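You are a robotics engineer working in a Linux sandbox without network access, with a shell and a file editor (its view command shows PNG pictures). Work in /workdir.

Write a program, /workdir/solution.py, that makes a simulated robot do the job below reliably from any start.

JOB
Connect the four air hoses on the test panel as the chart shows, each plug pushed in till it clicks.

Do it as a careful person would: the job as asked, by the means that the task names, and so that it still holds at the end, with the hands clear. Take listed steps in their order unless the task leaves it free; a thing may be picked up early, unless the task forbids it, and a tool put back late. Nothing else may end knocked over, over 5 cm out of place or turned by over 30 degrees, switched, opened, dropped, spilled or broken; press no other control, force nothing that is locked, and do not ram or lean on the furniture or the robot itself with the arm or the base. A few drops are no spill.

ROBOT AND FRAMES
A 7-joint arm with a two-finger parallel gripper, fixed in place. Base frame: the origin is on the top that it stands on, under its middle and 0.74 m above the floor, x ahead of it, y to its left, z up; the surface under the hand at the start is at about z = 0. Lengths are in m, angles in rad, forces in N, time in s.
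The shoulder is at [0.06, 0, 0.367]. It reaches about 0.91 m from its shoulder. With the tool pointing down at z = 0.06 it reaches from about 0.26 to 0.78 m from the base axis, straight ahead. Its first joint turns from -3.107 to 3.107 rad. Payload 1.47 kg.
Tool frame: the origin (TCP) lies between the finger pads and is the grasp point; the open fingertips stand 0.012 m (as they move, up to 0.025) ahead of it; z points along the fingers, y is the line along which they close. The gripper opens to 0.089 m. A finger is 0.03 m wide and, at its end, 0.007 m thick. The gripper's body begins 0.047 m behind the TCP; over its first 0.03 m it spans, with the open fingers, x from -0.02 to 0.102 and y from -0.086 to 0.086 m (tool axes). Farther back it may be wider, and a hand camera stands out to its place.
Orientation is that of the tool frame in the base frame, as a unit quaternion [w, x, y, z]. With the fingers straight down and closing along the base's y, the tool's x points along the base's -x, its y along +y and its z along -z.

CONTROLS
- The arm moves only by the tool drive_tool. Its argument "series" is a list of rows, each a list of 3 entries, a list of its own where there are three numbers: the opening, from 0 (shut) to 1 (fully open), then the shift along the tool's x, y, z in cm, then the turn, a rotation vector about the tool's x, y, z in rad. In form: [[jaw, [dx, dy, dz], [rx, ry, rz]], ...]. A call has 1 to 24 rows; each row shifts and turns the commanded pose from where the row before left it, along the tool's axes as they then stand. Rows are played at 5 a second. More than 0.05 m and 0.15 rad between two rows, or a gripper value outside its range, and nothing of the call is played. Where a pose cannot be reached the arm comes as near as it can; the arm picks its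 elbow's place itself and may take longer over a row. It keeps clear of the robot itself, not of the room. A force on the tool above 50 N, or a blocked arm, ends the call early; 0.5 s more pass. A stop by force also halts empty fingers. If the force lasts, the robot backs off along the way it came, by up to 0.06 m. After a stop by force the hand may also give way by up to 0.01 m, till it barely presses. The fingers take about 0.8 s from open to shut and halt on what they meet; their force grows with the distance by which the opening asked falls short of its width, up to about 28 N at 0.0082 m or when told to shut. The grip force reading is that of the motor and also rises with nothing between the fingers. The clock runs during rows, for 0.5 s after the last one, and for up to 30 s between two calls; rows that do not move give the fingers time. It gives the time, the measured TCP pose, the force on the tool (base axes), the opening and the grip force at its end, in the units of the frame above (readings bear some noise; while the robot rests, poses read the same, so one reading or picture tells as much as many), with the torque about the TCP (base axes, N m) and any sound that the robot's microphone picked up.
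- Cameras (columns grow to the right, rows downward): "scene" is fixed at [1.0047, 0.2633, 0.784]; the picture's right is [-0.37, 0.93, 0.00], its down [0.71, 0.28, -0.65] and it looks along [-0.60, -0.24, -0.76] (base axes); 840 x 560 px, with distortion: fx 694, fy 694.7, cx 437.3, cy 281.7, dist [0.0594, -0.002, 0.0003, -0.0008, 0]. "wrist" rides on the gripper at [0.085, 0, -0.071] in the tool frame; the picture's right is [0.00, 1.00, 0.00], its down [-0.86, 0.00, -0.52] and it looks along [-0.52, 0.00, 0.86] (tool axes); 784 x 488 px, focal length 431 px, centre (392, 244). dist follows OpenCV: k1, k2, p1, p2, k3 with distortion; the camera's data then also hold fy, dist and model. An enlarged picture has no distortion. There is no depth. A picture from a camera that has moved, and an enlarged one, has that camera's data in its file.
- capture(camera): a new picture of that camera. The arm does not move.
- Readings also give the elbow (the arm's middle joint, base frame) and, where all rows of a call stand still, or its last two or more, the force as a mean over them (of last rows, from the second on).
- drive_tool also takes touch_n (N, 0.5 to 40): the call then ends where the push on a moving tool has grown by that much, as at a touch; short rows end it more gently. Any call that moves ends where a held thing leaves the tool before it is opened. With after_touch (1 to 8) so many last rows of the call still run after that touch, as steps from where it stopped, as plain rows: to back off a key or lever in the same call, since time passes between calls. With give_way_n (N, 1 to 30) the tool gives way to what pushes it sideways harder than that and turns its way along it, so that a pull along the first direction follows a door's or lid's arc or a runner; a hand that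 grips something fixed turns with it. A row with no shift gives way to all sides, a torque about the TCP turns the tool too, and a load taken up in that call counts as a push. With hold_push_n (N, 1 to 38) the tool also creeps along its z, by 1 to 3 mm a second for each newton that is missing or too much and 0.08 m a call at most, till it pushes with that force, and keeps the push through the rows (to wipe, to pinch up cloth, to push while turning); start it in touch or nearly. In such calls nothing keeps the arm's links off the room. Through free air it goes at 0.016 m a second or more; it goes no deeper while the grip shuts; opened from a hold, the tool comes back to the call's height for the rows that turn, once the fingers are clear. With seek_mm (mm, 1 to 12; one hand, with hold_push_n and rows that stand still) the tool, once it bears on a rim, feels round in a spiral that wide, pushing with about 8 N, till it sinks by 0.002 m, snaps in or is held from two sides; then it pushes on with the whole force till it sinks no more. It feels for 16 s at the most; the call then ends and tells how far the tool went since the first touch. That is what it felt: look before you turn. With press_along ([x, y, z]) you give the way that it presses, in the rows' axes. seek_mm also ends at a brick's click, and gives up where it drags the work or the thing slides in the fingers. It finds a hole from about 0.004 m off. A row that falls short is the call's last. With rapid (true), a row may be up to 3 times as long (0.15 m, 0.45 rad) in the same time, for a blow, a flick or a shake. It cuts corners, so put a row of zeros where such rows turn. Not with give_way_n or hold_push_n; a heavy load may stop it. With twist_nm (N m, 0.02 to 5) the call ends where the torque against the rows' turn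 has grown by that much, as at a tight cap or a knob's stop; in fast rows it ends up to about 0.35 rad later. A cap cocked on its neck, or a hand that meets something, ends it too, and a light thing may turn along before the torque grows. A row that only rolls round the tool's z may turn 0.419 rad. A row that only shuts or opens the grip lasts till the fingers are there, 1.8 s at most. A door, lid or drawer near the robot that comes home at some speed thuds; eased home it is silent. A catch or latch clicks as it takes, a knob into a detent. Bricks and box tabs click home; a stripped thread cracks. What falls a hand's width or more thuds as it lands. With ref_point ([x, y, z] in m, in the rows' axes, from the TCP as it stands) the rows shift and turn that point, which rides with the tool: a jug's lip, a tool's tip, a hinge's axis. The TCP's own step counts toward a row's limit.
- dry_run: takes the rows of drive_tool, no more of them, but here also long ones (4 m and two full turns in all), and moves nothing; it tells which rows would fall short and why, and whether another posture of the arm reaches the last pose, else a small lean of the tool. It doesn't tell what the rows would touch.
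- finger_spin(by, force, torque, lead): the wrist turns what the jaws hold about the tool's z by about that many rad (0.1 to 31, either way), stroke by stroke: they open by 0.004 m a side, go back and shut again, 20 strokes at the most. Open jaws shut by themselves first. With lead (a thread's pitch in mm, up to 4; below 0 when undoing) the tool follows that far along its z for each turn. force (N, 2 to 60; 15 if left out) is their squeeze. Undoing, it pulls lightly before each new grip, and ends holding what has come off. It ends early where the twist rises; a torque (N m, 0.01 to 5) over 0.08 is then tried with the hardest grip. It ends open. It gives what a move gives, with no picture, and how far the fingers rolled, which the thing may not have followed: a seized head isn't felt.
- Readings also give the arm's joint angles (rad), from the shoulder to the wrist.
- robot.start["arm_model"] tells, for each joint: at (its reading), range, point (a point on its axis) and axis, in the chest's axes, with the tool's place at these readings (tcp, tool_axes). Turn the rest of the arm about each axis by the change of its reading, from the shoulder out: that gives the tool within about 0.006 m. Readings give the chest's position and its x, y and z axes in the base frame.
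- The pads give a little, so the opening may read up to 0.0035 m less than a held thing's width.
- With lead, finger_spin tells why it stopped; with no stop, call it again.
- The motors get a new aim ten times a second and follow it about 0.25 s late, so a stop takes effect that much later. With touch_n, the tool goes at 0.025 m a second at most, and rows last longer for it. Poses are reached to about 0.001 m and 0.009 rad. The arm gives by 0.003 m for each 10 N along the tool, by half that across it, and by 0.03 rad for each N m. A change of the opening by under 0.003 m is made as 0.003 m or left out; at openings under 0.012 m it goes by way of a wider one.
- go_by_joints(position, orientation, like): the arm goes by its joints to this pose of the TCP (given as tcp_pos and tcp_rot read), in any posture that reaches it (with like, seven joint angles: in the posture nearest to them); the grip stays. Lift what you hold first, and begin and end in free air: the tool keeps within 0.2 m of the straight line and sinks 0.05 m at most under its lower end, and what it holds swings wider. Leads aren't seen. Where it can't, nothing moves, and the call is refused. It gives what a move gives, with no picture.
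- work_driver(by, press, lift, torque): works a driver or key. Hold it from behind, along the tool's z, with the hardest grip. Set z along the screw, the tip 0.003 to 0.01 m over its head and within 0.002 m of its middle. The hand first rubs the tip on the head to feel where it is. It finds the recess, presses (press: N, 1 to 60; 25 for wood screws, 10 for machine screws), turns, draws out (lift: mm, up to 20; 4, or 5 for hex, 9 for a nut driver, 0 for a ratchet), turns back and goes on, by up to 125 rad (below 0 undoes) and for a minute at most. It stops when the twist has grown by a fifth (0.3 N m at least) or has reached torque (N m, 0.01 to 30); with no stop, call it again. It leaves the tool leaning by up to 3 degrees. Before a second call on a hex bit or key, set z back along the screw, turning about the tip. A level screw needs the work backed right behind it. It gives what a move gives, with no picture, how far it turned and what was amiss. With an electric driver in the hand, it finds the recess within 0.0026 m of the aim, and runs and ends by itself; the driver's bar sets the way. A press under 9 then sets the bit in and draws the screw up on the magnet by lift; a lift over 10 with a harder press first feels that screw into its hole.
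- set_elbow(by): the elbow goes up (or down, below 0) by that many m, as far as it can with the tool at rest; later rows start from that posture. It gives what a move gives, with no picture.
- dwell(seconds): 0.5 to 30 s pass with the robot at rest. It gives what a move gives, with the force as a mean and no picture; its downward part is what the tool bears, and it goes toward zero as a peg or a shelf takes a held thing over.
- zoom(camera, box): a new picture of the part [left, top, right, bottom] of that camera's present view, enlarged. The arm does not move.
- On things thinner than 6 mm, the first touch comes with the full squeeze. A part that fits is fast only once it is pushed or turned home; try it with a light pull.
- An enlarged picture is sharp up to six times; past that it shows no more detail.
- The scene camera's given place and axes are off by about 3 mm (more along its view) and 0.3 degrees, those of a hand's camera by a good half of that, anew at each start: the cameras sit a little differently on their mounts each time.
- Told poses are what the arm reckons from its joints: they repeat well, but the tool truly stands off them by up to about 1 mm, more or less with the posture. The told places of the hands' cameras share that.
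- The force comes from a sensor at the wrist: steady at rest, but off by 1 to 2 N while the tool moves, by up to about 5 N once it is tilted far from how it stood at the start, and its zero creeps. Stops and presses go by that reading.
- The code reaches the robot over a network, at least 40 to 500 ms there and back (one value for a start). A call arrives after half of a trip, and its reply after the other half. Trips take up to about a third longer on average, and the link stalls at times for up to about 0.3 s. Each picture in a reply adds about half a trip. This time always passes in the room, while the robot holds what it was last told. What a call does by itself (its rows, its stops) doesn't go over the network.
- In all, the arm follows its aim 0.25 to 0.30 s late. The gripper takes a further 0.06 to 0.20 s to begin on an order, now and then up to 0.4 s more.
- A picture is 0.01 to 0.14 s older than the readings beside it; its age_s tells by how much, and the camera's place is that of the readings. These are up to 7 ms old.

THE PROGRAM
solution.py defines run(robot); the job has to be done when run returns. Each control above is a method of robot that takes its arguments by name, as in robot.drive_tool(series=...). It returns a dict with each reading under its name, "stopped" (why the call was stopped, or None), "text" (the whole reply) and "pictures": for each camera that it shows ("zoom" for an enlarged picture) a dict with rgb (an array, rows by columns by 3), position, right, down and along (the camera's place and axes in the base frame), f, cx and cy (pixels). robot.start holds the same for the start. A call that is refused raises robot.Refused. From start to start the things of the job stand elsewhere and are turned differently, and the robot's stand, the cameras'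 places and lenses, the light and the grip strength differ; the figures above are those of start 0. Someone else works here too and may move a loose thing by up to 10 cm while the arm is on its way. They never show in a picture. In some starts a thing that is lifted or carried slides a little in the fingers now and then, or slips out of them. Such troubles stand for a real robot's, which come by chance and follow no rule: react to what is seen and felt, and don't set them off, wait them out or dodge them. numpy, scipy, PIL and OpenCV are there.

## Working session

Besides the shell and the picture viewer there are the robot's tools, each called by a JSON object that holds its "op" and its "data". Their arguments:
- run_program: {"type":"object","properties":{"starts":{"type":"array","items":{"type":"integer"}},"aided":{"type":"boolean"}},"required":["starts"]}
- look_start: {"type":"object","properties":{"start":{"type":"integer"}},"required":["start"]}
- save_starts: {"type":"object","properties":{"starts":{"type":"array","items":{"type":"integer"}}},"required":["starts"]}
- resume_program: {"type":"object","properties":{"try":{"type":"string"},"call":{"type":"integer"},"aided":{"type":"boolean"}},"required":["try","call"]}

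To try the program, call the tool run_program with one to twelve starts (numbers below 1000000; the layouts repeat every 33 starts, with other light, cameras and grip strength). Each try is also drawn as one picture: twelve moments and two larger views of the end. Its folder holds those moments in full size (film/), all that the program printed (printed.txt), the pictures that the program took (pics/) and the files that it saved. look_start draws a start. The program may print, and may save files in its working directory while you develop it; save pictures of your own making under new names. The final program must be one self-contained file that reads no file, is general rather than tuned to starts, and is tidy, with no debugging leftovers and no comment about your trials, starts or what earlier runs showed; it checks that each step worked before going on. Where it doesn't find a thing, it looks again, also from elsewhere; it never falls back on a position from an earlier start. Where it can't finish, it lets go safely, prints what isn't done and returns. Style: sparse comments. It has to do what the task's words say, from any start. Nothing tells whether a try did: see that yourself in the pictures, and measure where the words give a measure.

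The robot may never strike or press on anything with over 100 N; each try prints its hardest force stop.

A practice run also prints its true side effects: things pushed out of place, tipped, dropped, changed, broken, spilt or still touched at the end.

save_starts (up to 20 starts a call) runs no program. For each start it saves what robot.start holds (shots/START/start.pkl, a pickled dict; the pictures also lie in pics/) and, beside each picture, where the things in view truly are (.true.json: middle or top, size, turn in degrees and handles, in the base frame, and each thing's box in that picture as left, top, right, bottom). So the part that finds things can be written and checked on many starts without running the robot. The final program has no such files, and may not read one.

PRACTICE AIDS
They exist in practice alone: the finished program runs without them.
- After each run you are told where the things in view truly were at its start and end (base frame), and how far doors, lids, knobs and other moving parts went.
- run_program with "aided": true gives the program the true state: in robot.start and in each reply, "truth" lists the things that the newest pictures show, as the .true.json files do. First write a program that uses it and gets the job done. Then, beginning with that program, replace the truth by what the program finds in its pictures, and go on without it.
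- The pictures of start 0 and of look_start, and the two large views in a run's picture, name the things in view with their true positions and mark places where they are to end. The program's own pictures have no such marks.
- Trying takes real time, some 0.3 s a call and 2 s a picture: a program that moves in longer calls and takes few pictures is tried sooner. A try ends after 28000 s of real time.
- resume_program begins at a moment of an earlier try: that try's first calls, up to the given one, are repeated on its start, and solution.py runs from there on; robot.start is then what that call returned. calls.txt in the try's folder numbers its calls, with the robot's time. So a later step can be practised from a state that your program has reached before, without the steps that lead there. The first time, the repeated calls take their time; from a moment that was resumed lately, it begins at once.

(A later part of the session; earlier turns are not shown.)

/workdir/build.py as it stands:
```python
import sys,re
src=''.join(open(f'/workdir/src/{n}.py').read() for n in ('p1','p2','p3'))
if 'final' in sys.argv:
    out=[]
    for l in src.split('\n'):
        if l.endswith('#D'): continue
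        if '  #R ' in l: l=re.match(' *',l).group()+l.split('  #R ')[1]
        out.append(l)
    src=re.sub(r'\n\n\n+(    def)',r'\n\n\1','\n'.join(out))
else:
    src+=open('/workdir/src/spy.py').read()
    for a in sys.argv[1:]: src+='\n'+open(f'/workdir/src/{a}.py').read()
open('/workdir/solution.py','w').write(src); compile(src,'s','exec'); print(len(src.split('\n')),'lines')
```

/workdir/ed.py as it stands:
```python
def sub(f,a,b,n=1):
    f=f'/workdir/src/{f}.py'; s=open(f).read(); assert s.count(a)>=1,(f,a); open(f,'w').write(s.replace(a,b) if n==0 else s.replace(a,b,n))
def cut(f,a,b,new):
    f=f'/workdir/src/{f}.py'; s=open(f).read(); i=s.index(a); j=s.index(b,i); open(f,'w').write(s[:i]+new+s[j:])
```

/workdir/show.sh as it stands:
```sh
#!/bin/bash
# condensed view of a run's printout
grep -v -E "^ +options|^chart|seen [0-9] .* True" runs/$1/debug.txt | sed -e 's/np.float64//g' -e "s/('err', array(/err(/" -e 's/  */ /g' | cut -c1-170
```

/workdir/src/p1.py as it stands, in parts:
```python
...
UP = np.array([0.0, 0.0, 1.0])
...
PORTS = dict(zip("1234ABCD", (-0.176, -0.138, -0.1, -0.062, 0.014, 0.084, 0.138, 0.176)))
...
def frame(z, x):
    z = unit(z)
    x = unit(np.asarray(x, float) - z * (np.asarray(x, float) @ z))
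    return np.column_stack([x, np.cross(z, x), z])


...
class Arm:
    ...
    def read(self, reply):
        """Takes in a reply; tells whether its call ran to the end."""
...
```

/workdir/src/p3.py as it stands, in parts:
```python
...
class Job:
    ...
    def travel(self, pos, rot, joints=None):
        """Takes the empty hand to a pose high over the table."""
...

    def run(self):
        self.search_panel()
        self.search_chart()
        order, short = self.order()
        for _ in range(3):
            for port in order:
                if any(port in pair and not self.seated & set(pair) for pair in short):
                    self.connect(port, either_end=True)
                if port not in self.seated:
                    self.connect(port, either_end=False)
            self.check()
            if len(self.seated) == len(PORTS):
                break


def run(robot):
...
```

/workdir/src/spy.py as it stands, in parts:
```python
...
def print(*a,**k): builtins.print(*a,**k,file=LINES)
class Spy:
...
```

```bash
cd /workdir && python - <<'E'
from ed import *
sub('p3','''            if len(self.seated) == len(PORTS):
                break
''','''            if len(self.seated) == len(PORTS):
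                break
        self.stand_clear()
''')
sub('p3','''    def run(self):
''','''    def stand_clear(self):
        panel = self.panel
        for front in (0.24, 0.18, 0.1):
            if self.travel(panel.centre + front * panel.front + 0.39 * UP, frame(-UP, panel.front)):
                break

    def run(self):
''')
E
cat > src/portdrops.py <<'E'
_get=Spy.__getattr__
def _with_drops(s,n):
    g=_get(s,n)
    if n!='drive_tool': return g
    def h(**k):
        if 'rng' not in s.__dict__: s.rng=np.random.default_rng(int(abs(s.start['pictures']['wrist']['rgb'].astype(int).sum()))%99991); s.drops=0; s.seen=''; s.cnt=0; s.when=-1
        if s.tag!=s.seen:
            s.seen=s.tag; s.cnt=0; s.when=int(s.rng.integers(0,4)) if s.tag.startswith('port') and s.drops<2 and s.rng.random()<0.35 else -1
        s.cnt+=1
        if s.cnt-1==s.when:
            s.drops+=1; z=[0,0,0]
            g(series=[[0.3,z,z]]); o=g(series=[[0,z,z]])
            print('   TESTDROP',s.n,s.tag,s.when,o['tcp_pos'],o['finger_gap']); o['stopped']='test'; return o
        return g(**k)
    return h
Spy.__getattr__=_with_drops
E
python build.py portdrops
```

```text
1272 lines
```

{"op": "run_program", "data": {"starts": [24,25,26,27,28,29], "aided": true}}

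```text
start 24: the program ran to its end; ended at 1425 s after 1053 calls; force stops 0; side effects: none; picture: runs/017_start24/film.png
truly, at the start (base frame, m): blue air hose middle [0.497, 0.194, 0.012]; blue hose plug middle [0.724, 0.207, 0.016], turned -87.0 degrees; blue hose plug middle [0.269, 0.18, 0.016], turned -87.0 degrees; red air hose middle [0.501, 0.112, 0.012]; red hose plug middle [0.729, 0.125, 0.016], turned -87.0 degrees; red hose plug middle [0.274, 0.099, 0.016], turned -87.0 degrees; yellow air hose middle [0.494, 0.235, 0.012]; yellow hose plug middle [0.722, 0.248, 0.016], turned -87.0 degrees; yellow hose plug middle [0.267, 0.221, 0.016], turned -87.0 degrees; green air hose middle [0.499, 0.153, 0.012]; green hose plug middle [0.726, 0.166, 0.016], turned -87.0 degrees; green hose plug middle [0.272, 0.14, 0.016], turned -87.0 degrees; hose chart middle [0.59, -0.22, 0.133], turned 176.0 degrees; air test panel middle [0.572, -0.015, 0.021], turned -177.0 degrees
truly, at the end (base frame, m): blue air hose middle [0.628, 0.01, 0.096]; blue hose plug middle [0.747, 0.019, 0.052], turned -20.0 degrees; blue hose plug middle [0.487, 0.007, 0.052], turned 116.0 degrees; red air hose middle [0.614, -0.049, 0.131]; red hose plug middle [0.708, 0.017, 0.052], turned -64.0 degrees; red hose plug middle [0.556, 0.01, 0.052], turned 71.0 degrees; yellow air hose middle [0.601, 0.032, 0.065]; yellow hose plug middle [0.693, -0.014, 0.027], turned -112.0 degrees; yellow hose plug middle [0.67, 0.016, 0.052], turned 115.0 degrees; green air hose middle [0.523, -0.051, 0.129]; green hose plug middle [0.633, 0.014, 0.052], turned -65.0 degrees; green hose plug middle [0.433, 0.004, 0.052], turned 70.0 degrees; hose board middle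 [0.497, 0.179, 0.005], turned -177.0 degrees
seated 7 {'TESTDROP': 2, 'Trying': 26, 'not where': 24, 'way of': 1, 'put down': 1}
Not connected: port D.

start 25: the program ran to its end; ended at 526 s after 433 calls; force stops 2, the hardest at 54 N; side effects: none; picture: runs/017_start25/film.png
truly, at the start (base frame, m): blue air hose middle [0.522, 0.152, 0.012]; blue hose plug middle [0.75, 0.151, 0.016], turned -90.0 degrees; blue hose plug middle [0.294, 0.153, 0.016], turned -90.0 degrees; red air hose middle [0.522, 0.07, 0.012]; red hose plug middle [0.749, 0.069, 0.016], turned -90.0 degrees; red hose plug middle [0.294, 0.071, 0.016], turned -90.0 degrees; yellow air hose middle [0.522, 0.193, 0.012]; yellow hose plug middle [0.75, 0.192, 0.016], turned -90.0 degrees; yellow hose plug middle [0.294, 0.194, 0.016], turned -90.0 degrees; green air hose middle [0.522, 0.111, 0.012]; green hose plug middle [0.749, 0.11, 0.016], turned -90.0 degrees; green hose plug middle [0.294, 0.112, 0.016], turned -90.0 degrees; hose chart middle [0.61, -0.284, 0.133], turned 173.0 degrees; air test panel middle [0.503, -0.067, 0.021], turned -175.0 degrees
truly, at the end (base frame, m): blue air hose middle [0.56, -0.031, 0.099]; blue hose plug middle [0.675, -0.025, 0.053], turned -17.0 degrees; blue hose plug middle [0.416, -0.049, 0.053], turned 120.0 degrees; red air hose middle [0.547, -0.088, 0.147]; red hose plug middle [0.638, -0.028, 0.052], turned -62.0 degrees; red hose plug middle [0.486, -0.042, 0.052], turned 73.0 degrees; yellow air hose middle [0.452, -0.069, 0.144]; yellow hose plug middle [0.6, -0.031, 0.052], turned -62.0 degrees; yellow hose plug middle [0.325, -0.058, 0.053], turned 28.0 degrees; green air hose middle [0.495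, -0.098, 0.088]; green hose plug middle [0.562, -0.035, 0.052], turned -18.0 degrees; green hose plug middle [0.363, -0.054, 0.052], turned 119.0 degrees; hose board middle [0.522, 0.137, 0.005], turned 180.0 degrees
seated 8 {'TESTDROP': 2, 'Trying': 2, 'STOP': 2, 'way of': 3, 'put down': 2}
All four hoses are connected.

start 26: the program ran to its end; ended at 562 s after 472 calls; force stops 0; side effects: none; picture: runs/017_start26/film.png
truly, at the start (base frame, m): blue air hose middle [0.509, 0.223, 0.012]; blue hose plug middle [0.737, 0.229, 0.016], turned -89.0 degrees; blue hose plug middle [0.282, 0.218, 0.016], turned -89.0 degrees; red air hose middle [0.511, 0.142, 0.012]; red hose plug middle [0.739, 0.147, 0.016], turned -89.0 degrees; red hose plug middle [0.283, 0.136, 0.016], turned -89.0 degrees; yellow air hose middle [0.508, 0.264, 0.012]; yellow hose plug middle [0.736, 0.27, 0.016], turned -89.0 degrees; yellow hose plug middle [0.281, 0.259, 0.016], turned -89.0 degrees; green air hose middle [0.51, 0.182, 0.012]; green hose plug middle [0.738, 0.188, 0.016], turned -89.0 degrees; green hose plug middle [0.283, 0.177, 0.016], turned -89.0 degrees; hose chart middle [0.585, -0.208, 0.133], turned 176.0 degrees; air test panel middle [0.581, 0.017, 0.021], turned -179.0 degrees
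truly, at the end (base frame, m): blue air hose middle [0.643, 0.046, 0.105]; blue hose plug middle [0.757, 0.046, 0.052], turned -11.0 degrees; blue hose plug middle [0.497, 0.041, 0.053], turned 115.0 degrees; red air hose middle [0.626, -0.024, 0.123]; red hose plug middle [0.719, 0.045, 0.052], turned -66.0 degrees; red hose plug middle [0.567, 0.043, 0.052], turned 69.0 degrees; yellow air hose middle [0.533, 0.009, 0.143]; yellow hose plug middle [0.681, 0.045, 0.052], turned -66.0 degrees; yellow hose plug middle [0.405, 0.039, 0.053], turned 115.0 degrees; green air hose middle [0.518, -0.006, 0.129]; green hose plug middle [0.643, 0.044, 0.052], turned -66.0 degrees; green hose plug middle [0.443, 0.041, 0.052], turned 70.0 degrees; hose board middle [0.51, 0.208, 0.005], turned -179.0 degrees
seated 8 {'TESTDROP': 2, 'Trying': 3, 'not where': 1, 'way of': 1, 'put down': 2}
All four hoses are connected.

start 27: the program ran to its end; ended at 897 s after 628 calls; force stops 10, the hardest at 54 N; side effects: none; picture: runs/017_start27/film.png
truly, at the start (base frame, m): blue air hose middle [0.48, 0.124, 0.012]; blue hose plug middle [0.707, 0.141, 0.016], turned -86.0 degrees; blue hose plug middle [0.253, 0.108, 0.016], turned -86.0 degrees; red air hose middle [0.486, 0.043, 0.012]; red hose plug middle [0.713, 0.059, 0.016], turned -86.0 degrees; red hose plug middle [0.259, 0.026, 0.016], turned -86.0 degrees; yellow air hose middle [0.477, 0.165, 0.012]; yellow hose plug middle [0.704, 0.182, 0.016], turned -86.0 degrees; yellow hose plug middle [0.25, 0.149, 0.016], turned -86.0 degrees; green air hose middle [0.483, 0.083, 0.012]; green hose plug middle [0.71, 0.1, 0.016], turned -86.0 degrees; green hose plug middle [0.256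, 0.067, 0.016], turned -86.0 degrees; hose board middle [0.481, 0.109, 0.005], turned -176.0 degrees
truly, at the end (base frame, m): blue air hose middle [0.567, -0.066, 0.12]; blue hose plug middle [0.675, -0.061, 0.052], turned -23.0 degrees; blue hose plug middle [0.415, -0.064, 0.052], turned 114.0 degrees; red air hose middle [0.545, -0.107, 0.154]; red hose plug middle [0.637, -0.062, 0.052], turned -66.0 degrees; red hose plug middle [0.485, -0.064, 0.052], turned 69.0 degrees; yellow air hose middle [0.453, -0.037, 0.109]; yellow hose plug middle [0.599, -0.062, 0.052], turned -67.0 degrees; yellow hose plug middle [0.323, -0.066, 0.053], turned 69.0 degrees; green air hose middle [0.475, -0.033, 0.155]; green hose plug middle [0.561, -0.063, 0.052], turned -112.0 degrees; green hose plug middle [0.361, -0.065, 0.052], turned 166.0 degrees; hose board middle [0.481, 0.109, 0.005], turned -176.0 degrees
seated 8 {'TESTDROP': 2, 'Trying': 15, 'STOP': 18, 'short': 1, 'way of': 15, 'put down': 2}
All four hoses are connected.

start 28: the program ran to its end; ended at 689 s after 562 calls; force stops 2, the hardest at 50 N; side effects: none; picture: runs/017_start28/film.png
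truly, at the start (base frame, m): blue air hose middle [0.494, 0.233, 0.012]; blue hose plug middle [0.722, 0.24, 0.016], turned -88.0 degrees; blue hose plug middle [0.267, 0.226, 0.016], turned -88.0 degrees; red air hose middle [0.497, 0.151, 0.012]; red hose plug middle [0.725, 0.158, 0.016], turned -88.0 degrees; red hose plug middle [0.269, 0.144, 0.016], turned -88.0 degrees; yellow air hose middle [0.493, 0.274, 0.012]; yellow hose plug middle [0.721, 0.281, 0.016], turned -88.0 degrees; yellow hose plug middle [0.265, 0.267, 0.016], turned -88.0 degrees; green air hose middle [0.496, 0.192, 0.012]; green hose plug middle [0.723, 0.199, 0.016], turned -88.0 degrees; green hose plug middle [0.268, 0.185, 0.016], turned -88.0 degrees; air test panel middle [0.46, 0.029, 0.021], turned 176.0 degrees; hose board middle [0.495, 0.218, 0.005], turned -178.0 degrees; hose chart middle [0.489, -0.207, 0.133], turned -179.0 degrees
truly, at the end (base frame, m): blue air hose middle [0.526, 0.052, 0.104]; blue hose plug middle [0.638, 0.044, 0.052], turned -27.0 degrees; blue hose plug middle [0.378, 0.06, 0.052], turned 110.0 degrees; red air hose middle [0.507, -0.018, 0.115]; red hose plug middle [0.599, 0.046, 0.052], turned -70.0 degrees; red hose plug middle [0.448, 0.056, 0.052], turned 66.0 degrees; yellow air hose middle [0.413, 0.034, 0.147]; yellow hose plug middle [0.561, 0.049, 0.052], turned -71.0 degrees; yellow hose plug middle [0.286, 0.066, 0.052], turned 109.0 degrees; green air hose middle [0.398, -0.046, 0.079]; green hose plug middle [0.523, 0.051, 0.052], turned -117.0 degrees; green hose plug middle [0.224, -0.073, 0.007], turned -137.0 degrees; hose board middle [0.495, 0.218, 0.005], turned -178.0 degrees
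seated 7 {'TESTDROP': 2, 'Trying': 11, 'STOP': 12, 'way of': 9, 'put down': 1}
Not connected: port C.

start 29: the program ran to its end; ended at 591 s after 466 calls; force stops 0; side effects: none; picture: runs/017_start29/film.png
truly, at the start (base frame, m): blue air hose middle [0.512, 0.107, 0.012]; blue hose plug middle [0.74, 0.113, 0.016], turned -88.0 degrees; blue hose plug middle [0.285, 0.1, 0.016], turned -88.0 degrees; red air hose middle [0.515, 0.025, 0.012]; red hose plug middle [0.742, 0.031, 0.016], turned -88.0 degrees; red hose plug middle [0.287, 0.018, 0.016], turned -88.0 degrees; yellow air hose middle [0.511, 0.148, 0.012]; yellow hose plug middle [0.739, 0.154, 0.016], turned -88.0 degrees; yellow hose plug middle [0.284, 0.141, 0.016], turned -88.0 degrees; green air hose middle [0.513, 0.066, 0.012]; green hose plug middle [0.741, 0.072, 0.016], turned -88.0 degrees; green hose plug middle [0.286, 0.059, 0.016], turned -88.0 degrees; hose board middle [0.513, 0.092, 0.005], turned -178.0 degrees; air test panel middle [0.492, -0.087, 0.021], turned 179.0 degrees; hose chart middle [0.524, -0.282, 0.133], turned -176.0 degrees
truly, at the end (base frame, m): blue air hose middle [0.554, -0.062, 0.096]; blue hose plug middle [0.668, -0.065, 0.052], turned -24.0 degrees; blue hose plug middle [0.408, -0.06, 0.052], turned 112.0 degrees; red air hose middle [0.537, -0.134, 0.104]; red hose plug middle [0.63, -0.064, 0.052], turned -69.0 degrees; red hose plug middle [0.478, -0.061, 0.052], turned 98.0 degrees; yellow air hose middle [0.442, -0.096, 0.137]; yellow hose plug middle [0.592, -0.063, 0.052], turned -70.0 degrees; yellow hose plug middle [0.316, -0.058, 0.052], turned 66.0 degrees; green air hose middle [0.485, -0.08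, 0.079]; green hose plug middle [0.555, -0.063, 0.052], turned -24.0 degrees; green hose plug middle [0.354, -0.058, 0.052], turned 113.0 degrees; hose board middle [0.513, 0.092, 0.005], turned -178.0 degrees
seated 8 {'TESTDROP': 2, 'Trying': 3, 'way of': 1, 'put down': 2}
All four hoses are connected.
```

```bash
cd /workdir && for s in 24 25; do echo "#### $s"; ./show.sh 017_start$s | grep -A22 TESTDROP | grep -v "^ seen\|^ try 0 0\|^ pressed\|^\[" | head -60; done
```

```text
#### 24
 TESTDROP 235 port yellow3 1 [0.6705, 0.0378, 0.1293] 0.0
 ring 61 1.04 [ 0.8 -0.1 0.4]
Trying again: the yellow plug did not get into port 3.
== yellow 3 [ 0.696 -0.014 0.012] [-0.124 -0.031 -0.03 ] [-0.707 -0.707 0. ] 2
Trying again: the yellow plug is not where it seemed to be.
== yellow 3 [0.345 0.209 0.012] [ 0.216 0.209 -0.03 ] [-0.259 0.966 0. ] 1
 call 270 plug [0.345 0.21 0.015] [-0.364 0.931 -0. ] err([-0.9, -0.6, 1.1]), 90)
 touch True 0.1 -0.2 gap 0.0137
 call 275 held moved [-0.1 -0.2 -0.7] 13.7 err([0.2, 0.1, 0.8]), 90)
 ring 61 1.02 [1.1 0. 0.4]
 TESTDROP 282 port yellow3 3 [0.669, 0.0389, 0.0993] 0.0027
 ring 61 0.78 [ 1.1 -0.2 0.2]
 put down [0.639 0.149 0.012] [-0.928 -0.374 -0. ] 4.9
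Trying again: the yellow plug did not get into port 3.
== yellow 3 [0.631 0.216 0.012] [-0.07 0.202 -0.03 ] [0.866 0.5 0. ] 1
 call 306 plug [0.63 0.217 0.017] [ 0.887 0.463 -0. ] err([ 1. , -0.3, 1.1]), 89)
 touch True -1.2 0.0 gap 0.0137
 call 311 held moved [-0.3 -0.1 0.4] 13.4 err([0.4, 0. , 1.2]), 89)
 ring 61 1.05 [ 0.8 -0.4 0.4]
 ring 61 0.77 [ 0.9 -0.4 0.3]
 call 318 held moved [-0.9 -0.4 -0.4] 13.8 err([-0.1, -0.2, -0.3]), 1)
 call 325 held moved [ 0.2 0.1 -0.1] 13.9 err([-0.7, -0.3, 0.5]), 1)
 SEATED yellow 3 offset [ -0.2 -0.3 -10.2] az 0 t 434.4
== blue 1 [0.737 0.221 0.012] [-0.176 0.201 -0.03 ] [0.383 0.924 0. ] 1
 call 345 plug [0.736 0.221 0.017] [ 0.476 0.88 -0. ] err([0.8, 0.3, 1.4]), 90)
 touch True -1.1 -0.0 gap 0.0137
 call 350 held moved [-0.1 -0.2 -0.6] 13.7 err([ 0.7, -0.4, 0.8]), 90)
 ring 61 1.11 [ 1. -0.5 0.6]
 ring 61 0.71 [ 0.8 -0.5 0.5]
 call 359 held moved [-0.6 0. -0.5] 12.8 err([-0.5, -0.3, 0.3]), 0)
#### 25
 TESTDROP 31 port red2 1 [0.6352, -0.0051, 0.13] 0.0
 ring 61 1.06 [ 0.8 -0.9 -0.5]
Trying again: the red plug did not get into port 2.
== red 2 [ 0.691 -0.095 0.012] [-0.185 -0.072 -0.03 ] [0.924 0.383 0. ] 2
 call 50 plug [ 0.676 -0.071 0.045] [0.869 0.495 0. ] err([1.6, 0.5, 0.2]), 90)
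 by way of high
 STOP 51 look red2 go_by_joints the force on the tool passed its limit at 54 N (the readings are from after the stop); the commanded pose is n
 STOP 52 look red2 go_by_joints the force on the tool passed its limit at 50 N (the readings are from after the stop); the commanded pose is n
 touch True -2.1 0.3 gap 0.0148
 put down [0.685 0.067 0.012] [ 0.867 0.498 -0. ] 0.3
 refused it found no way there; nothing moved
 by way of high
== red 2 [0.686 0.069 0.012] [-0.196 0.091 -0.03 ] [0.866 0.5 0. ] 2
 call 82 plug [0.684 0.069 0.016] [ 0.803 0.596 -0. ] err([-0.1, 0.4, 0.1]), 90)
 touch True -0.7 -0.2 gap 0.0136
 call 87 held moved [-0.2 0.4 0.4] 14.6 err([-0.1, 0.1, -0.1]), 90)
 ring 61 1.08 [ 0.8 -0.6 -0.5]
 ring 61 0.79 [ 0.8 -0.9 -0.4]
 call 95 held moved [-1.3 -0.9 -0.5] 13.8 err([-1.1, -1.1, 0.1]), 1)
 call 100 held moved [ 0.3 -0. 0.1] 14.0 err([-0.1, -1.3, 0.5]), 0)
 SEATED red 2 offset [ 0.1 0. -10. ] az 0 t 141.4
--
 TESTDROP 131 port redA 1 [0.4841, -0.0192, 0.1305] 0.0
Trying again: the red plug did not get into port A.
== red A [ 0.442 -0.089 0.012] [ 0.063 -0.042 -0.03 ] [-0.259 0.966 0. ] 1
 call 146 plug [ 0.442 -0.061 0.041] [-0.145 0.902 0.407] err([-0. , -0. , -0.3]), 111)
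 by way of high
 touch True 0.5 -0.3 gap 0.0136
 put down [0.341 0.049 0.012] [-0.968 0.249 -0. ] 1.7
== red A [0.34 0.047 0.012] [ 0.151 0.104 -0.03 ] [-0.383 0.924 0. ] 1
 call 173 plug [0.342 0.052 0.02 ] [-0.362 0.908 -0.212] err([ 0.4, -0.2, 0.5]), 75)
 touch False -2.7 0.5 gap 0.0136
 call 178 held moved [-1.1 -0.3 1.2] 13.9 err([-0.5, -0.5, 0.9]), 75)
 ring 61 1.01 [ 0.9 -0.4 -0.2]
 ring 61 0.77 [ 0.7 -0.4 -0.2]
 call 185 held moved [ 0.5 0.3 -0.8] 14.1 err([-0.9, -0.5, 0.2]), 1)
 call 191 held moved [-0.5 -0.1 0.2] 13.9 err([-0.4, -0.6, 0.7]), 1)
 SEATED red A offset [-0.3 -0.3 -9.9] az 0 t 254.4
== green C [0.3 0.11 0.012] [ 0.184 0.17 -0.03 ] [-0.991 -0.131 0. ] 2
 call 212 plug [0.302 0.112 0.016] [-1. -0.008 -0. ] err([0.2, 0.1, 0.9]), 90)
 touch True -1.0 -0.6 gap 0.0136
 call 217 held moved [-0.9 -0.3 0.7] 13.8 err([-0.5, 0.1, 1.1]), 90)
 ring 61 1.04 [ 0.7 -0.3 -0.2]
```

View /workdir/runs/017_start24/film.png

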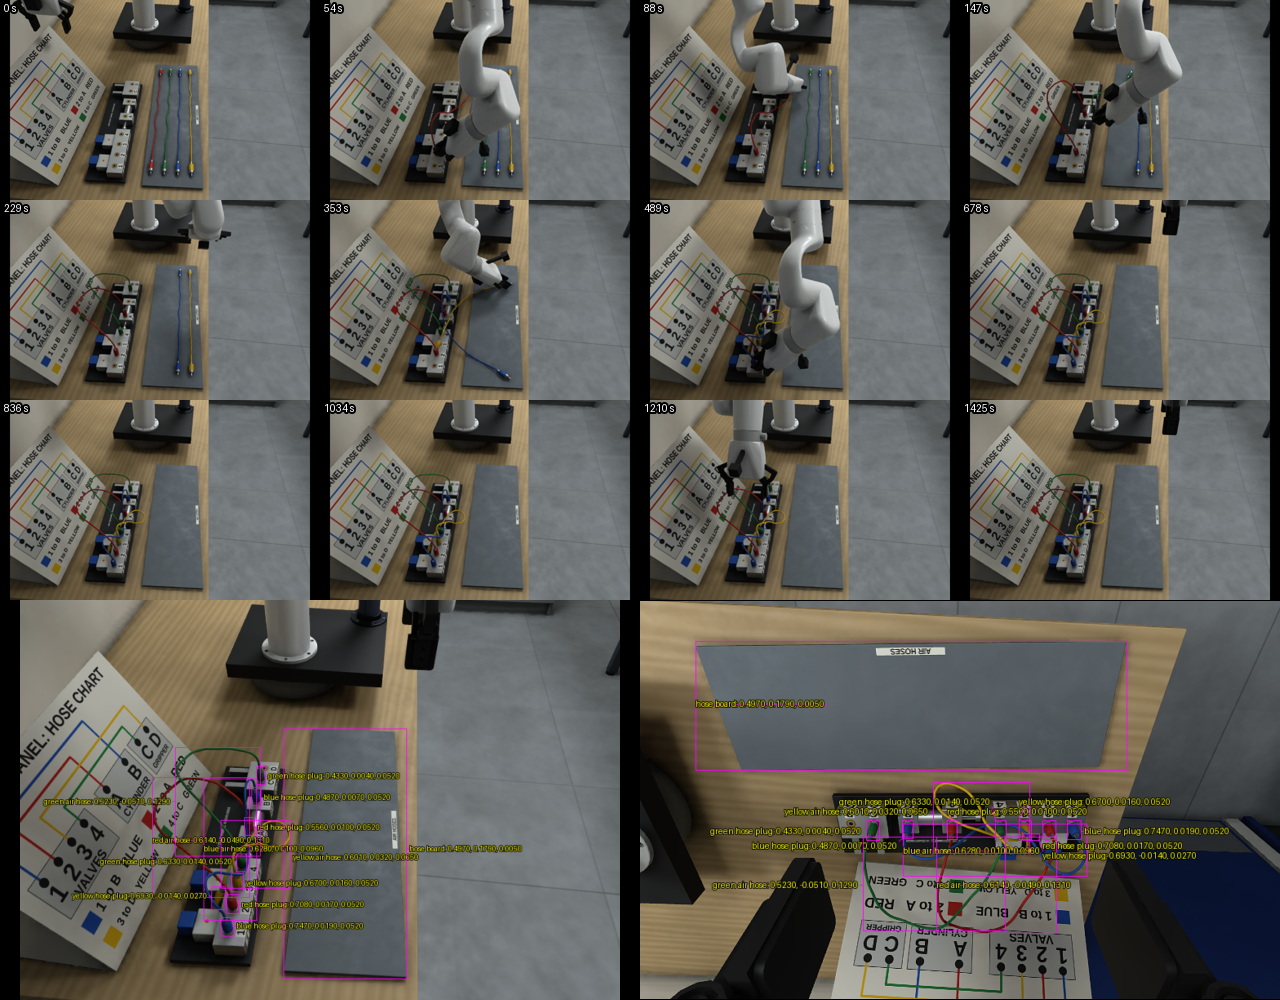

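```bash
cd /workdir && for s in 27 28; do echo "#### $s"; ./show.sh 017_start$s | grep -v "^ seen\|^ try 0 0\|^ pressed\|^\[\|ring 61\|held moved" | grep -A30 TESTDROP | cut -c1-140 | head -75; done
```

```text
#### 27
 TESTDROP 111 port greenC 3 [0.362, -0.0444, 0.0967] 0.0
Trying again: the green plug did not get into port C.
== green C [ 0.316 -0.137 0.012] [ 0.184 -0.072 -0.03 ] [-1. 0. 0.] 2
 call 127 plug [ 0.327 -0.116 0.04 ] [-0.989 0.147 -0. ] err([-0.7, -0.4, 1. ]), 90)
Trying again: the green plug lies out of reach.
 by way of high
 STOP 128 over greenC go_by_joints the force on the tool passed its limit at 50 N (the readings are from after the stop); the commanded pose
== green C [ 0.316 -0.137 0.012] [ 0.185 -0.072 -0.03 ] [-1. 0. 0.] 2
 call 142 plug [ 0.327 -0.116 0.042] [-0.991 0.137 -0. ] err([ 1.4, -0.6, 1. ]), 90)
Trying again: the green plug lies out of reach.
 by way of high
 STOP 143 over greenC go_by_joints the arm was blocked; the commanded pose is now the measured one
== green C [ 0.316 -0.137 0.012] [ 0.185 -0.072 -0.03 ] [-1. 0. 0.] 2
 call 156 plug [ 0.327 -0.116 0.041] [-0.991 0.137 -0. ] err([ 0.3, -0.6, 0.9]), 90)
Trying again: the green plug lies out of reach.
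 by way of high
== green C [ 0.316 -0.138 0.012] [ 0.185 -0.072 -0.03 ] [-1. 0. 0.] 2
 call 170 plug [ 0.327 -0.116 0.041] [-0.989 0.15 -0. ] err([-0.4, -0.4, 1. ]), 90)
Trying again: the green plug lies out of reach.
 by way of high
 STOP 171 over greenC go_by_joints the force on the tool passed its limit at 50 N (the readings are from after the stop); the commanded pose
== green C [ 0.316 -0.137 0.012] [ 0.185 -0.072 -0.03 ] [-1. 0. 0.] 2
 call 185 plug [ 0.327 -0.116 0.041] [-0.99 0.138 -0. ] err([-0.1, -0.6, 0.9]), 90)
Trying again: the green plug lies out of reach.
 by way of high
 STOP 186 over greenC go_by_joints the arm was blocked; the commanded pose is now the measured one
== green C [ 0.316 -0.137 0.012] [ 0.185 -0.072 -0.03 ] [-1. 0. 0.] 2
 call 200 plug [ 0.327 -0.116 0.041] [-0.989 0.149 -0. ] err([ 0.4, -0.6, 0.9]), 90)
Trying again: the green plug lies out of reach.
 by way of high
 STOP 201 over greenC go_by_joints the arm was blocked; the commanded pose is now the measured one
--
 TESTDROP 499 port yellow3 2 [0.5994, -0.0405, 0.0991] 0.0029
 put down [0.573 0.073 0.012] [-0.937 -0.351 -0. ] 3.0
Trying again: the yellow plug did not get into port 3.
== yellow 3 [0.566 0.087 0.012] [-0.068 0.149 -0.03 ] [-0.707 0.707 0. ] 2
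 call 519 plug [0.564 0.089 0.015] [-0.71 0.704 0. ] err([-0.7, 0.1, 1.1]), 90)
 touch True 0.2 0.3 gap 0.0136
 SEATED yellow 3 offset [ 0. 0.2 -10.1] az 0 t 785.3
== blue 1 [0.695 0.139 0.012] [-0.198 0.199 -0.03 ] [0.609 0.793 0. ] 1
 call 559 plug [0.695 0.139 0.016] [ 0.679 0.735 -0. ] err([-0.1, -0. , 1.1]), 90)
 touch True -0.5 0.3 gap 0.0136
 SEATED blue 1 offset [ 0.5 0.3 -9.5] az 0 t 837.8
== yellow D [0.302 0.127 0.012] [ 0.195 0.192 -0.03 ] [-0.707 0.707 0. ] 1
 call 601 plug [0.304 0.127 0.015] [-0.715 0.699 0. ] err([-0.5, 0.3, 1.4]), 90)
 touch True -0.3 -0.1 gap 0.0136
 SEATED yellow D offset [ 0.2 0.3 -9. ] az 0 t 886.1
1 0.8; 2 0.89; 3 0.84; 4 1.0; A 0.93; B 1.0; C 0.82; D 0.84; 
#### 28
 TESTDROP 113 port greenC 3 [0.3262, 0.085, 0.0995] 0.0
Trying again: the green plug did not get into port C.
== green C [ 0.306 -0.032 0.012] [ 0.149 -0.096 -0.03 ] [-0.966 -0.259 0. ] 2
 call 130 plug [ 0.309 -0.037 0.009] [-0.97 -0.184 -0.157] err([-0.5, -2.3, 1.4]), 85)
Trying again: the green plug lies out of reach.
 by way of high
 STOP 131 over greenC go_by_joints the arm was blocked (hand on something outside); the commanded pose is now the measured one
== green C [ 0.306 -0.032 0.012] [ 0.149 -0.096 -0.03 ] [-0.966 -0.259 0. ] 2
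 call 144 plug [ 0.309 -0.037 0.009] [-0.977 -0.182 -0.115] err([ 0.1, -2.4, 1.3]), 85)
Trying again: the green plug lies out of reach.
 by way of high
 STOP 145 over greenC go_by_joints the arm was blocked (hand on something outside); the commanded pose is now the measured one
== green C [ 0.306 -0.032 0.012] [ 0.149 -0.096 -0.03 ] [-0.966 -0.259 0. ] 2
 call 158 plug [ 0.309 -0.037 0.009] [-0.974 -0.184 -0.132] err([-0.1, -2.3, 1.5]), 85)
Trying again: the green plug lies out of reach.
 by way of high
 STOP 159 over greenC go_by_joints the arm was blocked; the commanded pose is now the measured one
 STOP 160 over greenC go_by_joints the arm was blocked; the commanded pose is now the measured one
== green C [ 0.306 -0.032 0.012] [ 0.149 -0.096 -0.03 ] [-0.966 -0.259 0. ] 2
 call 172 plug [ 0.309 -0.037 0.01 ] [-0.975 -0.184 -0.124] err([ 0.9, -2.2, 1.3]), 85)
Trying again: the green plug lies out of reach.
 by way of high
 STOP 173 over greenC go_by_joints the arm was blocked (hand on something outside); the commanded pose is now the measured one
 STOP 174 over greenC go_by_joints the arm was blocked (hand on something outside); the commanded pose is now the measured one
== green C [ 0.306 -0.032 0.012] [ 0.149 -0.096 -0.03 ] [-0.966 -0.259 0. ] 2
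 call 187 plug [ 0.309 -0.037 0.008] [-0.976 -0.186 -0.114] err([-0.7, -2.3, 1.6]), 85)
Trying again: the green plug lies out of reach.
 by way of high
 STOP 188 over greenC go_by_joints the arm was blocked; the commanded pose is now the measured one
== green C [ 0.305 -0.032 0.012] [ 0.15 -0.096 -0.03 ] [-0.966 -0.259 0. ] 2
 call 202 plug [ 0.309 -0.037 0.01 ] [-0.972 -0.183 -0.15 ] err([ 0.9, -2. , 1.1]), 85)
--
 TESTDROP 440 port yellowD 1 [0.2859, 0.0875, 0.129] 0.0
Trying again: the yellow plug did not get into port D.
== yellow D [0.232 0.015 0.012] [ 0.226 -0.054 -0.03 ] [-0.609 0.793 0. ] 1
 call 457 plug [0.232 0.011 0.01 ] [-0.8 0.583 -0.142] err([ 0.8, -1.4, 0.7]), 82)
 touch False -2.4 0.6 gap 0.0136
 put down [0.289 0.186 0.012] [-0.892 0.451 -0. ] 1002.5
== yellow D [0.281 0.182 0.012] [ 0.187 0.116 -0.03 ] [-0.5 0.866 0. ] 1
 call 481 plug [0.284 0.183 0.016] [-0.534 0.846 0. ] err([ 0.5, -0.8, 1.1]), 90)
 touch True -1.4 0.0 gap 0.0136
 SEATED yellow D offset [-0.3 0.5 -9.9] az 0 t 620.8
1 0.84; 2 1.0; 3 1.0; 4 0.51; ring 44 0.4 A 1.0; B 1.0; D 0.91; 4 0.53; ring 41 0.3 4 0.62; ring 30 0.22 1 0.8; 2 0.96; 3 0.98; 4 0.47; ring
```

View /workdir/runs/017_start28/film.png

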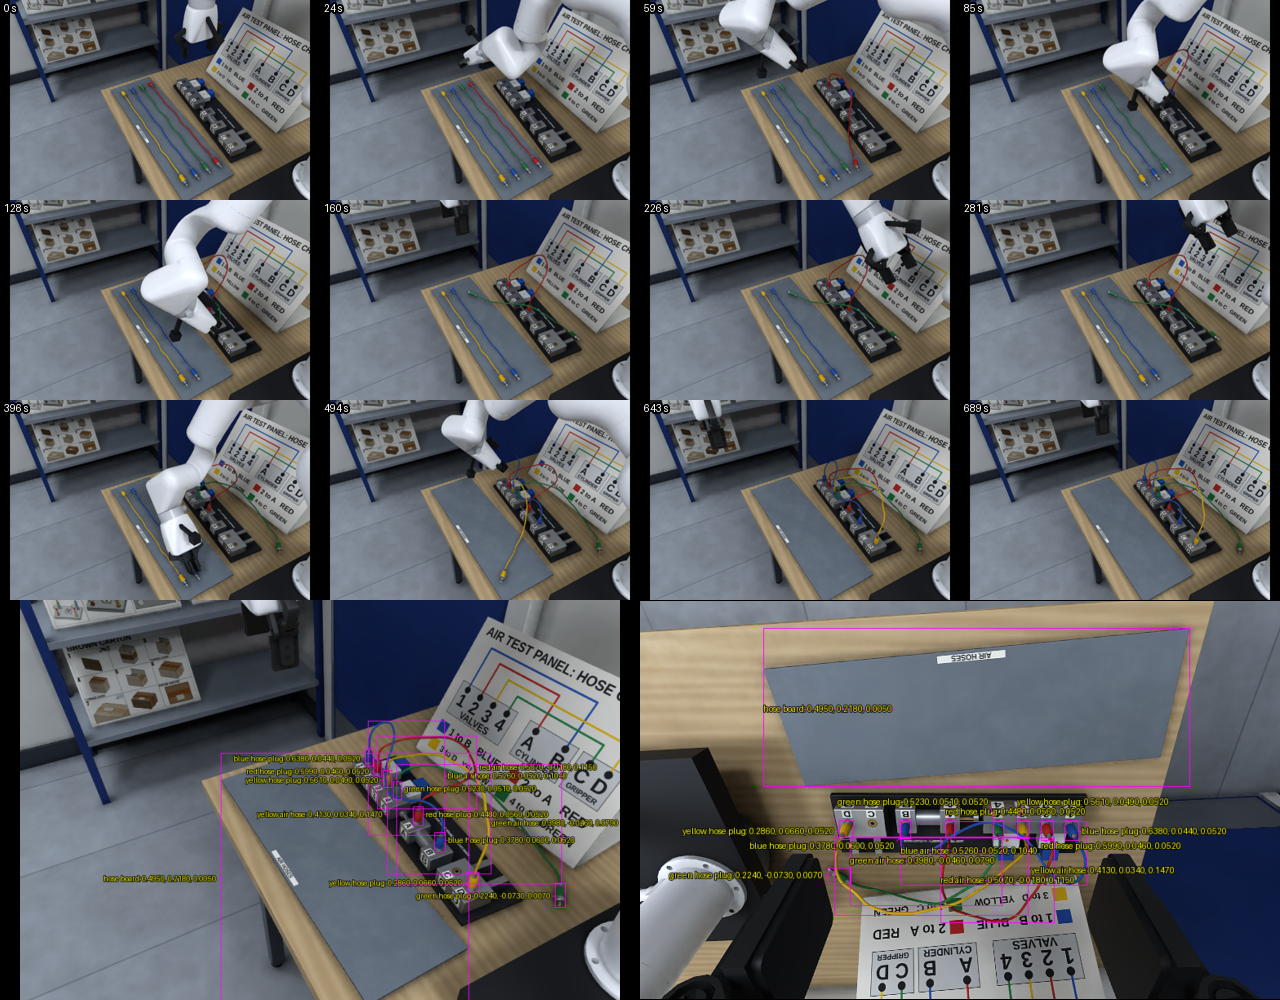

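```bash
cd /workdir && for r in runs/013_* runs/014_* runs/015_* runs/017_*; do f=$r/debug.txt; [ -f $f ] || f=$r/printed.txt; python - $f <<'E'
import sys,re,numpy as np
t=open(sys.argv[1]).read()
m=np.array([[float(x) for x in s.split()] for s in re.findall(r'held moved \[([^\]]*)\]',t)])
print(sys.argv[1].split('/')[1],'n',len(m),'big',[list(map(float,v)) for v in m if np.abs(v).max()>2.2],'high',t.count('way of high'),'refused',t.count('refused'),'left',t.count('left the tool'))
E
done; sed -n 55,125p src/p3.py
```

```text
013_start10 n 24 big [[-2.4, -0.6, 0.2]] high 0 refused 0 left 0
013_start2 n 25 big [[0.3, -0.0, 7.9]] high 0 refused 0 left 0
013_start3 n 28 big [[-0.2, -0.0, 11.5]] high 1 refused 0 left 0
013_start5 n 25 big [[-0.2, -0.0, 9.6]] high 0 refused 0 left 0
013_start8 n 24 big [] high 0 refused 0 left 0
013_start9 n 24 big [[-0.4, -0.5, 3.6]] high 1 refused 0 left 0
014_start11 n 24 big [] high 0 refused 0 left 0
014_start12 n 24 big [[-1.0, -0.9, 2.8]] high 0 refused 0 left 0
014_start13 n 24 big [] high 0 refused 0 left 0
014_start14 n 24 big [] high 0 refused 0 left 0
014_start15 n 24 big [] high 0 refused 0 left 0
014_start16 n 24 big [] high 0 refused 0 left 0
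014_start17 n 25 big [[-0.5, 0.0, 11.2]] high 0 refused 0 left 0
014_start18 n 24 big [] high 0 refused 0 left 0
015_start19 n 27 big [[0.3, 0.0, 9.6], [-2.5, 0.0, 1.4]] high 0 refused 0 left 0
015_start20 n 26 big [] high 0 refused 0 left 0
015_start21 n 24 big [] high 0 refused 0 left 0
015_start22 n 28 big [[-0.7, -0.0, 7.1]] high 0 refused 0 left 0
015_start23 n 27 big [] high 0 refused 0 left 0
017_start24 n 23 big [] high 1 refused 1 left 0
017_start25 n 26 big [] high 3 refused 1 left 0
017_start26 n 26 big [[-2.6, 0.4, 0.1]] high 1 refused 0 left 0
017_start27 n 26 big [] high 15 refused 0 left 0
017_start28 n 23 big [] high 9 refused 0 left 0
017_start29 n 27 big [[-0.8, 0.0, 7.2]] high 1 refused 0 left 0
        balls = hand_balls(gap)
        points = np.array([pos + balls[:, :3] @ rot.T for pos, rot in poses])
        room = np.minimum(box_distance(*points.transpose(2, 0, 1), [STAND_BOX]), points[..., 2] - floor)
        if self.panel:
            plugs = [(PORTS[n] - PLUG_R, PORTS[n] + PLUG_R, -PLUG_R, PLUG_R, PORT_Z + TIP) for n in self.seated]
            along, front, _ = self.panel.local(points).transpose(2, 0, 1)
            room = np.minimum(room, box_distance(along, front, points[..., 2], [*PANEL_BOXES, *plugs]))
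        return (room - balls[:, 3]).min()

    def swing_is_clear(self, start, end):
        pos, rot, joints, _ = self.kin.forward(np.linspace(start, end, 14)[1:-1])
        if self.panel:
            arm = np.concatenate([joints[:, 3], (joints[:, 3] + joints[:, 4]) / 2, joints[:, 4]])
            along, front, _ = self.panel.local(arm).T
            if box_distance(along, front, arm[:, 2], PANEL_BOXES).min() < 0.07:
                return False
        return self.clearance(list(zip(pos, rot)), FULL_GAP) > 0.04

    def travel(self, pos, rot, joints=None):
        """Takes the empty hand to a pose high over the table."""
        arm = self.arm
        if joints is None:
            options = self.kin.postures(pos, rot)
            if not len(options):
                return False
            joints = options[np.argmin(self.kin.strain(options) + 0.03 * ((options - arm.joints) ** 2).sum(1))]
        if self.swing_is_clear(arm.joints, joints) and arm.by_joints(pos, rot, joints):
            return True
        print('      by way of high')  #D
        way = np.linspace(arm.joints, joints, 4)[:3]
        way[:, 1:4] = 0.1, 0.0, 1.4
        for step in zip(*self.kin.forward(way)[:2], way):
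            arm.by_joints(*step)
        return arm.by_joints(pos, rot, joints)

    def look_from(self, pos, rot):
        """A wide picture from this pose or, if it is out of reach, from nearer the robot."""
        for share in (1, 0.92, 0.84, 0.75):
            if self.travel(pos * (share, share, 1), rot):
                break
        if self.arm.jaw < 1:
            self.arm.open_to(FULL_GAP)
        return self.arm.look()

    def rise(self, height=0.2):
        arm = self.arm
        if arm.pos[2] < height:
            arm.go((np.append(arm.pos[:2] * 0.97, height), arm.aim[1]))

    # Finding things

    def search_panel(self):
        """Finds the panel by its empty ports, and on the way how the camera sits on the hand."""
        arm, names, views = self.arm, [n for n in PORTS if n not in self.seated], []
        self.rise(0.38)
        for x, y in ((0.52, 0.09), (0.52, 0.25), (0.52, -0.06), (0.35, 0.1), (0.68, 0.1), (0.45, -0.25), (0.45, 0.4)):
            self.arm.robot.tag = 'panel'  #D
            views.append(self.look_from(np.array([x, y, 0.38]), frame(-UP, (0, 1, 0))))
            panel = find_panel(views[-1], names)
            if panel:
                break
        else:
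            raise Trouble("the panel was not found")
        self.panel = panel
        views.append(self.look_from(*camera_pose(panel.centre, -UP - 0.5 * panel.front, 0.33, -panel.front)))
        arm.mount = mount_error(views)
        self.panel = find_panel(arm.look(), names) or panel
        print('mount', np.round(1e3 * self.arm.mount, 1), 'panel', self.panel.centre, self.panel.along)  #D

    def search_chart(self):
        panel = self.panel
```

```bash
cd /workdir && for r in 013_start9 014_start12; do f=runs/$r/debug.txt; [ -f $f ] || f=runs/$r/printed.txt; grep -B4 -A4 -E "held moved \[[^]]* (3\.6|2\.8)\]" $f | cut -c1-150; echo; done; cat tools.py | head -60; ls shots | head -50 | tr '\n' ' '; sed -n '/def pick/,/# Plugging in/p' src/p3.py | head -5
```

```text
== red 2 [0.843 0.188 0.012] [-0.329  0.104 -0.03 ] [0.924 0.383 0.   ] 1
      call 80 plug [0.837 0.189 0.017] [ 0.882  0.472 -0.   ] ('err', array([0.5, 0.5, 1.3]), 90)
      options [(np.float64(0.0), True, 42, 0.006, 0.027), (np.float64(0.3), True, 42, 0.006, 0.02), (np.float64(0.3), True, 42, 0.003, 0.027)] 364
      touch True -1.0 -0.1 gap 0.0135
      call 85 held moved [-0.4 -0.5  3.6] 13.9 ('err', array([ 0.1, -0.4,  1.1]), 90)
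        ring 61 1.04 [ 0.8 -0.1  0.3]
        ring 61 0.81 [1.1 0.  0.5]
      call 94 held moved [-0.7  0.7 -1.4] 14.2 ('err', array([-0.2,  0.7, -0.7]), 0)
      try 0 0 touch 0.9 depth 4.9 [-1.7  0.1 11. ] [-0.3  0.   0. ]

== green 4 [0.717 0.178 0.012] [-0.178  0.141 -0.03 ] [0.793 0.609 0.   ] 1
      call 140 plug [0.717 0.179 0.016] [ 0.878  0.479 -0.   ] ('err', array([ 0.1, -0.6,  1.9]), 90)
      options [(np.float64(0.0), True, 42, 0.006, 0.027), (np.float64(0.3), True, 42, 0.006, 0.02), (np.float64(0.3), True, 42, 0.003, 0.027)] 87
      touch True -0.8 0.2 gap 0.0137
      call 145 held moved [-1.  -0.9  2.8] 13.4 ('err', array([-0.6, -0.7,  1.9]), 90)
        ring 61 0.99 [-0.4 -2.8 -0.5]
        ring 61 0.74 [-0.6 -3.2 -0.6]
      call 153 held moved [-0.4  1.  -1.3] 14.1 ('err', array([-0.5,  0.1,  0.1]), 1)
      try 0 0 touch 0.7 depth 4.5 [-2.2 -0.1 11.9] [ 0.2 -0.4 -0.6]

import json,cv2,numpy as np,pickle
np.set_printoptions(precision=4, suppress=True, linewidth=160)
def load(path):
    c=json.load(open(path+'.json'))
    for k in ('position','right','down','along','dist'):
        if k in c: c[k]=np.array(c[k],float)
    c['rgb']=cv2.imread(path+'.png')[...,::-1].copy(); return c
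def back(c,uv,z):
    uv=np.asarray(uv,float); d=c['along']+(uv[...,:1]-c['cx'])/c['f']*c['right']+(uv[...,1:]-c['cy'])/c['f']*c['down']
    return c['position']+d*((z-c['position'][2])/d[...,2:])
def truth(s):
    T=[]
    for cam in('scene','wrist'):
        for t in json.load(open(f'shots/{s}/pics/000_{cam}.true.json'))['things']:
            if not any(u['name']==t['name'] and u['centre']==t['centre'] for u in T): T.append(t)
    return T
def sheet(ims,n,out,w=None):
    ims=[cv2.imread(i) if isinstance(i,str) else i for i in ims]
    h0,w0=ims[0].shape[:2]
    if w: h0=int(h0*w/w0); w0=w
    ims=[cv2.resize(i,(w0,h0),interpolation=cv2.INTER_AREA) for i in ims]
    while len(ims)%n: ims.append(ims[0]*0)
    cv2.imwrite(out,np.vstack([np.hstack(ims[i:i+n]) for i in range(0,len(ims),n)]))
def log(run):
    L=pickle.load(open(f'runs/{run}/log.pkl','rb'))
    for d in L: d['rgb']=cv2.imdecode(d['png'],1)[...,::-1].copy()
    return L
def lab(d,g=0.8):
    im=(255*(d['rgb'][...,::-1]/255)**g).astype('uint8').copy(); cv2.putText(im,d['tag'],(5,22),0,0.7,(0,255,255),2); return im
0 1 10 11 12 13 14 15 16 17 18 19 2 20 21 22 23 24 25 26 27 28 29 3 30 31 32 4 5 6 7 8 9     def pick(self, port, rough, tried):
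        """Takes the plug up for its port; or moves it to where that can be done and gives None."""
        arm, colour = self.arm, self.chart[port]
        plug, balls = self.inspect(rough, colour, port)
        if plug is None:
```

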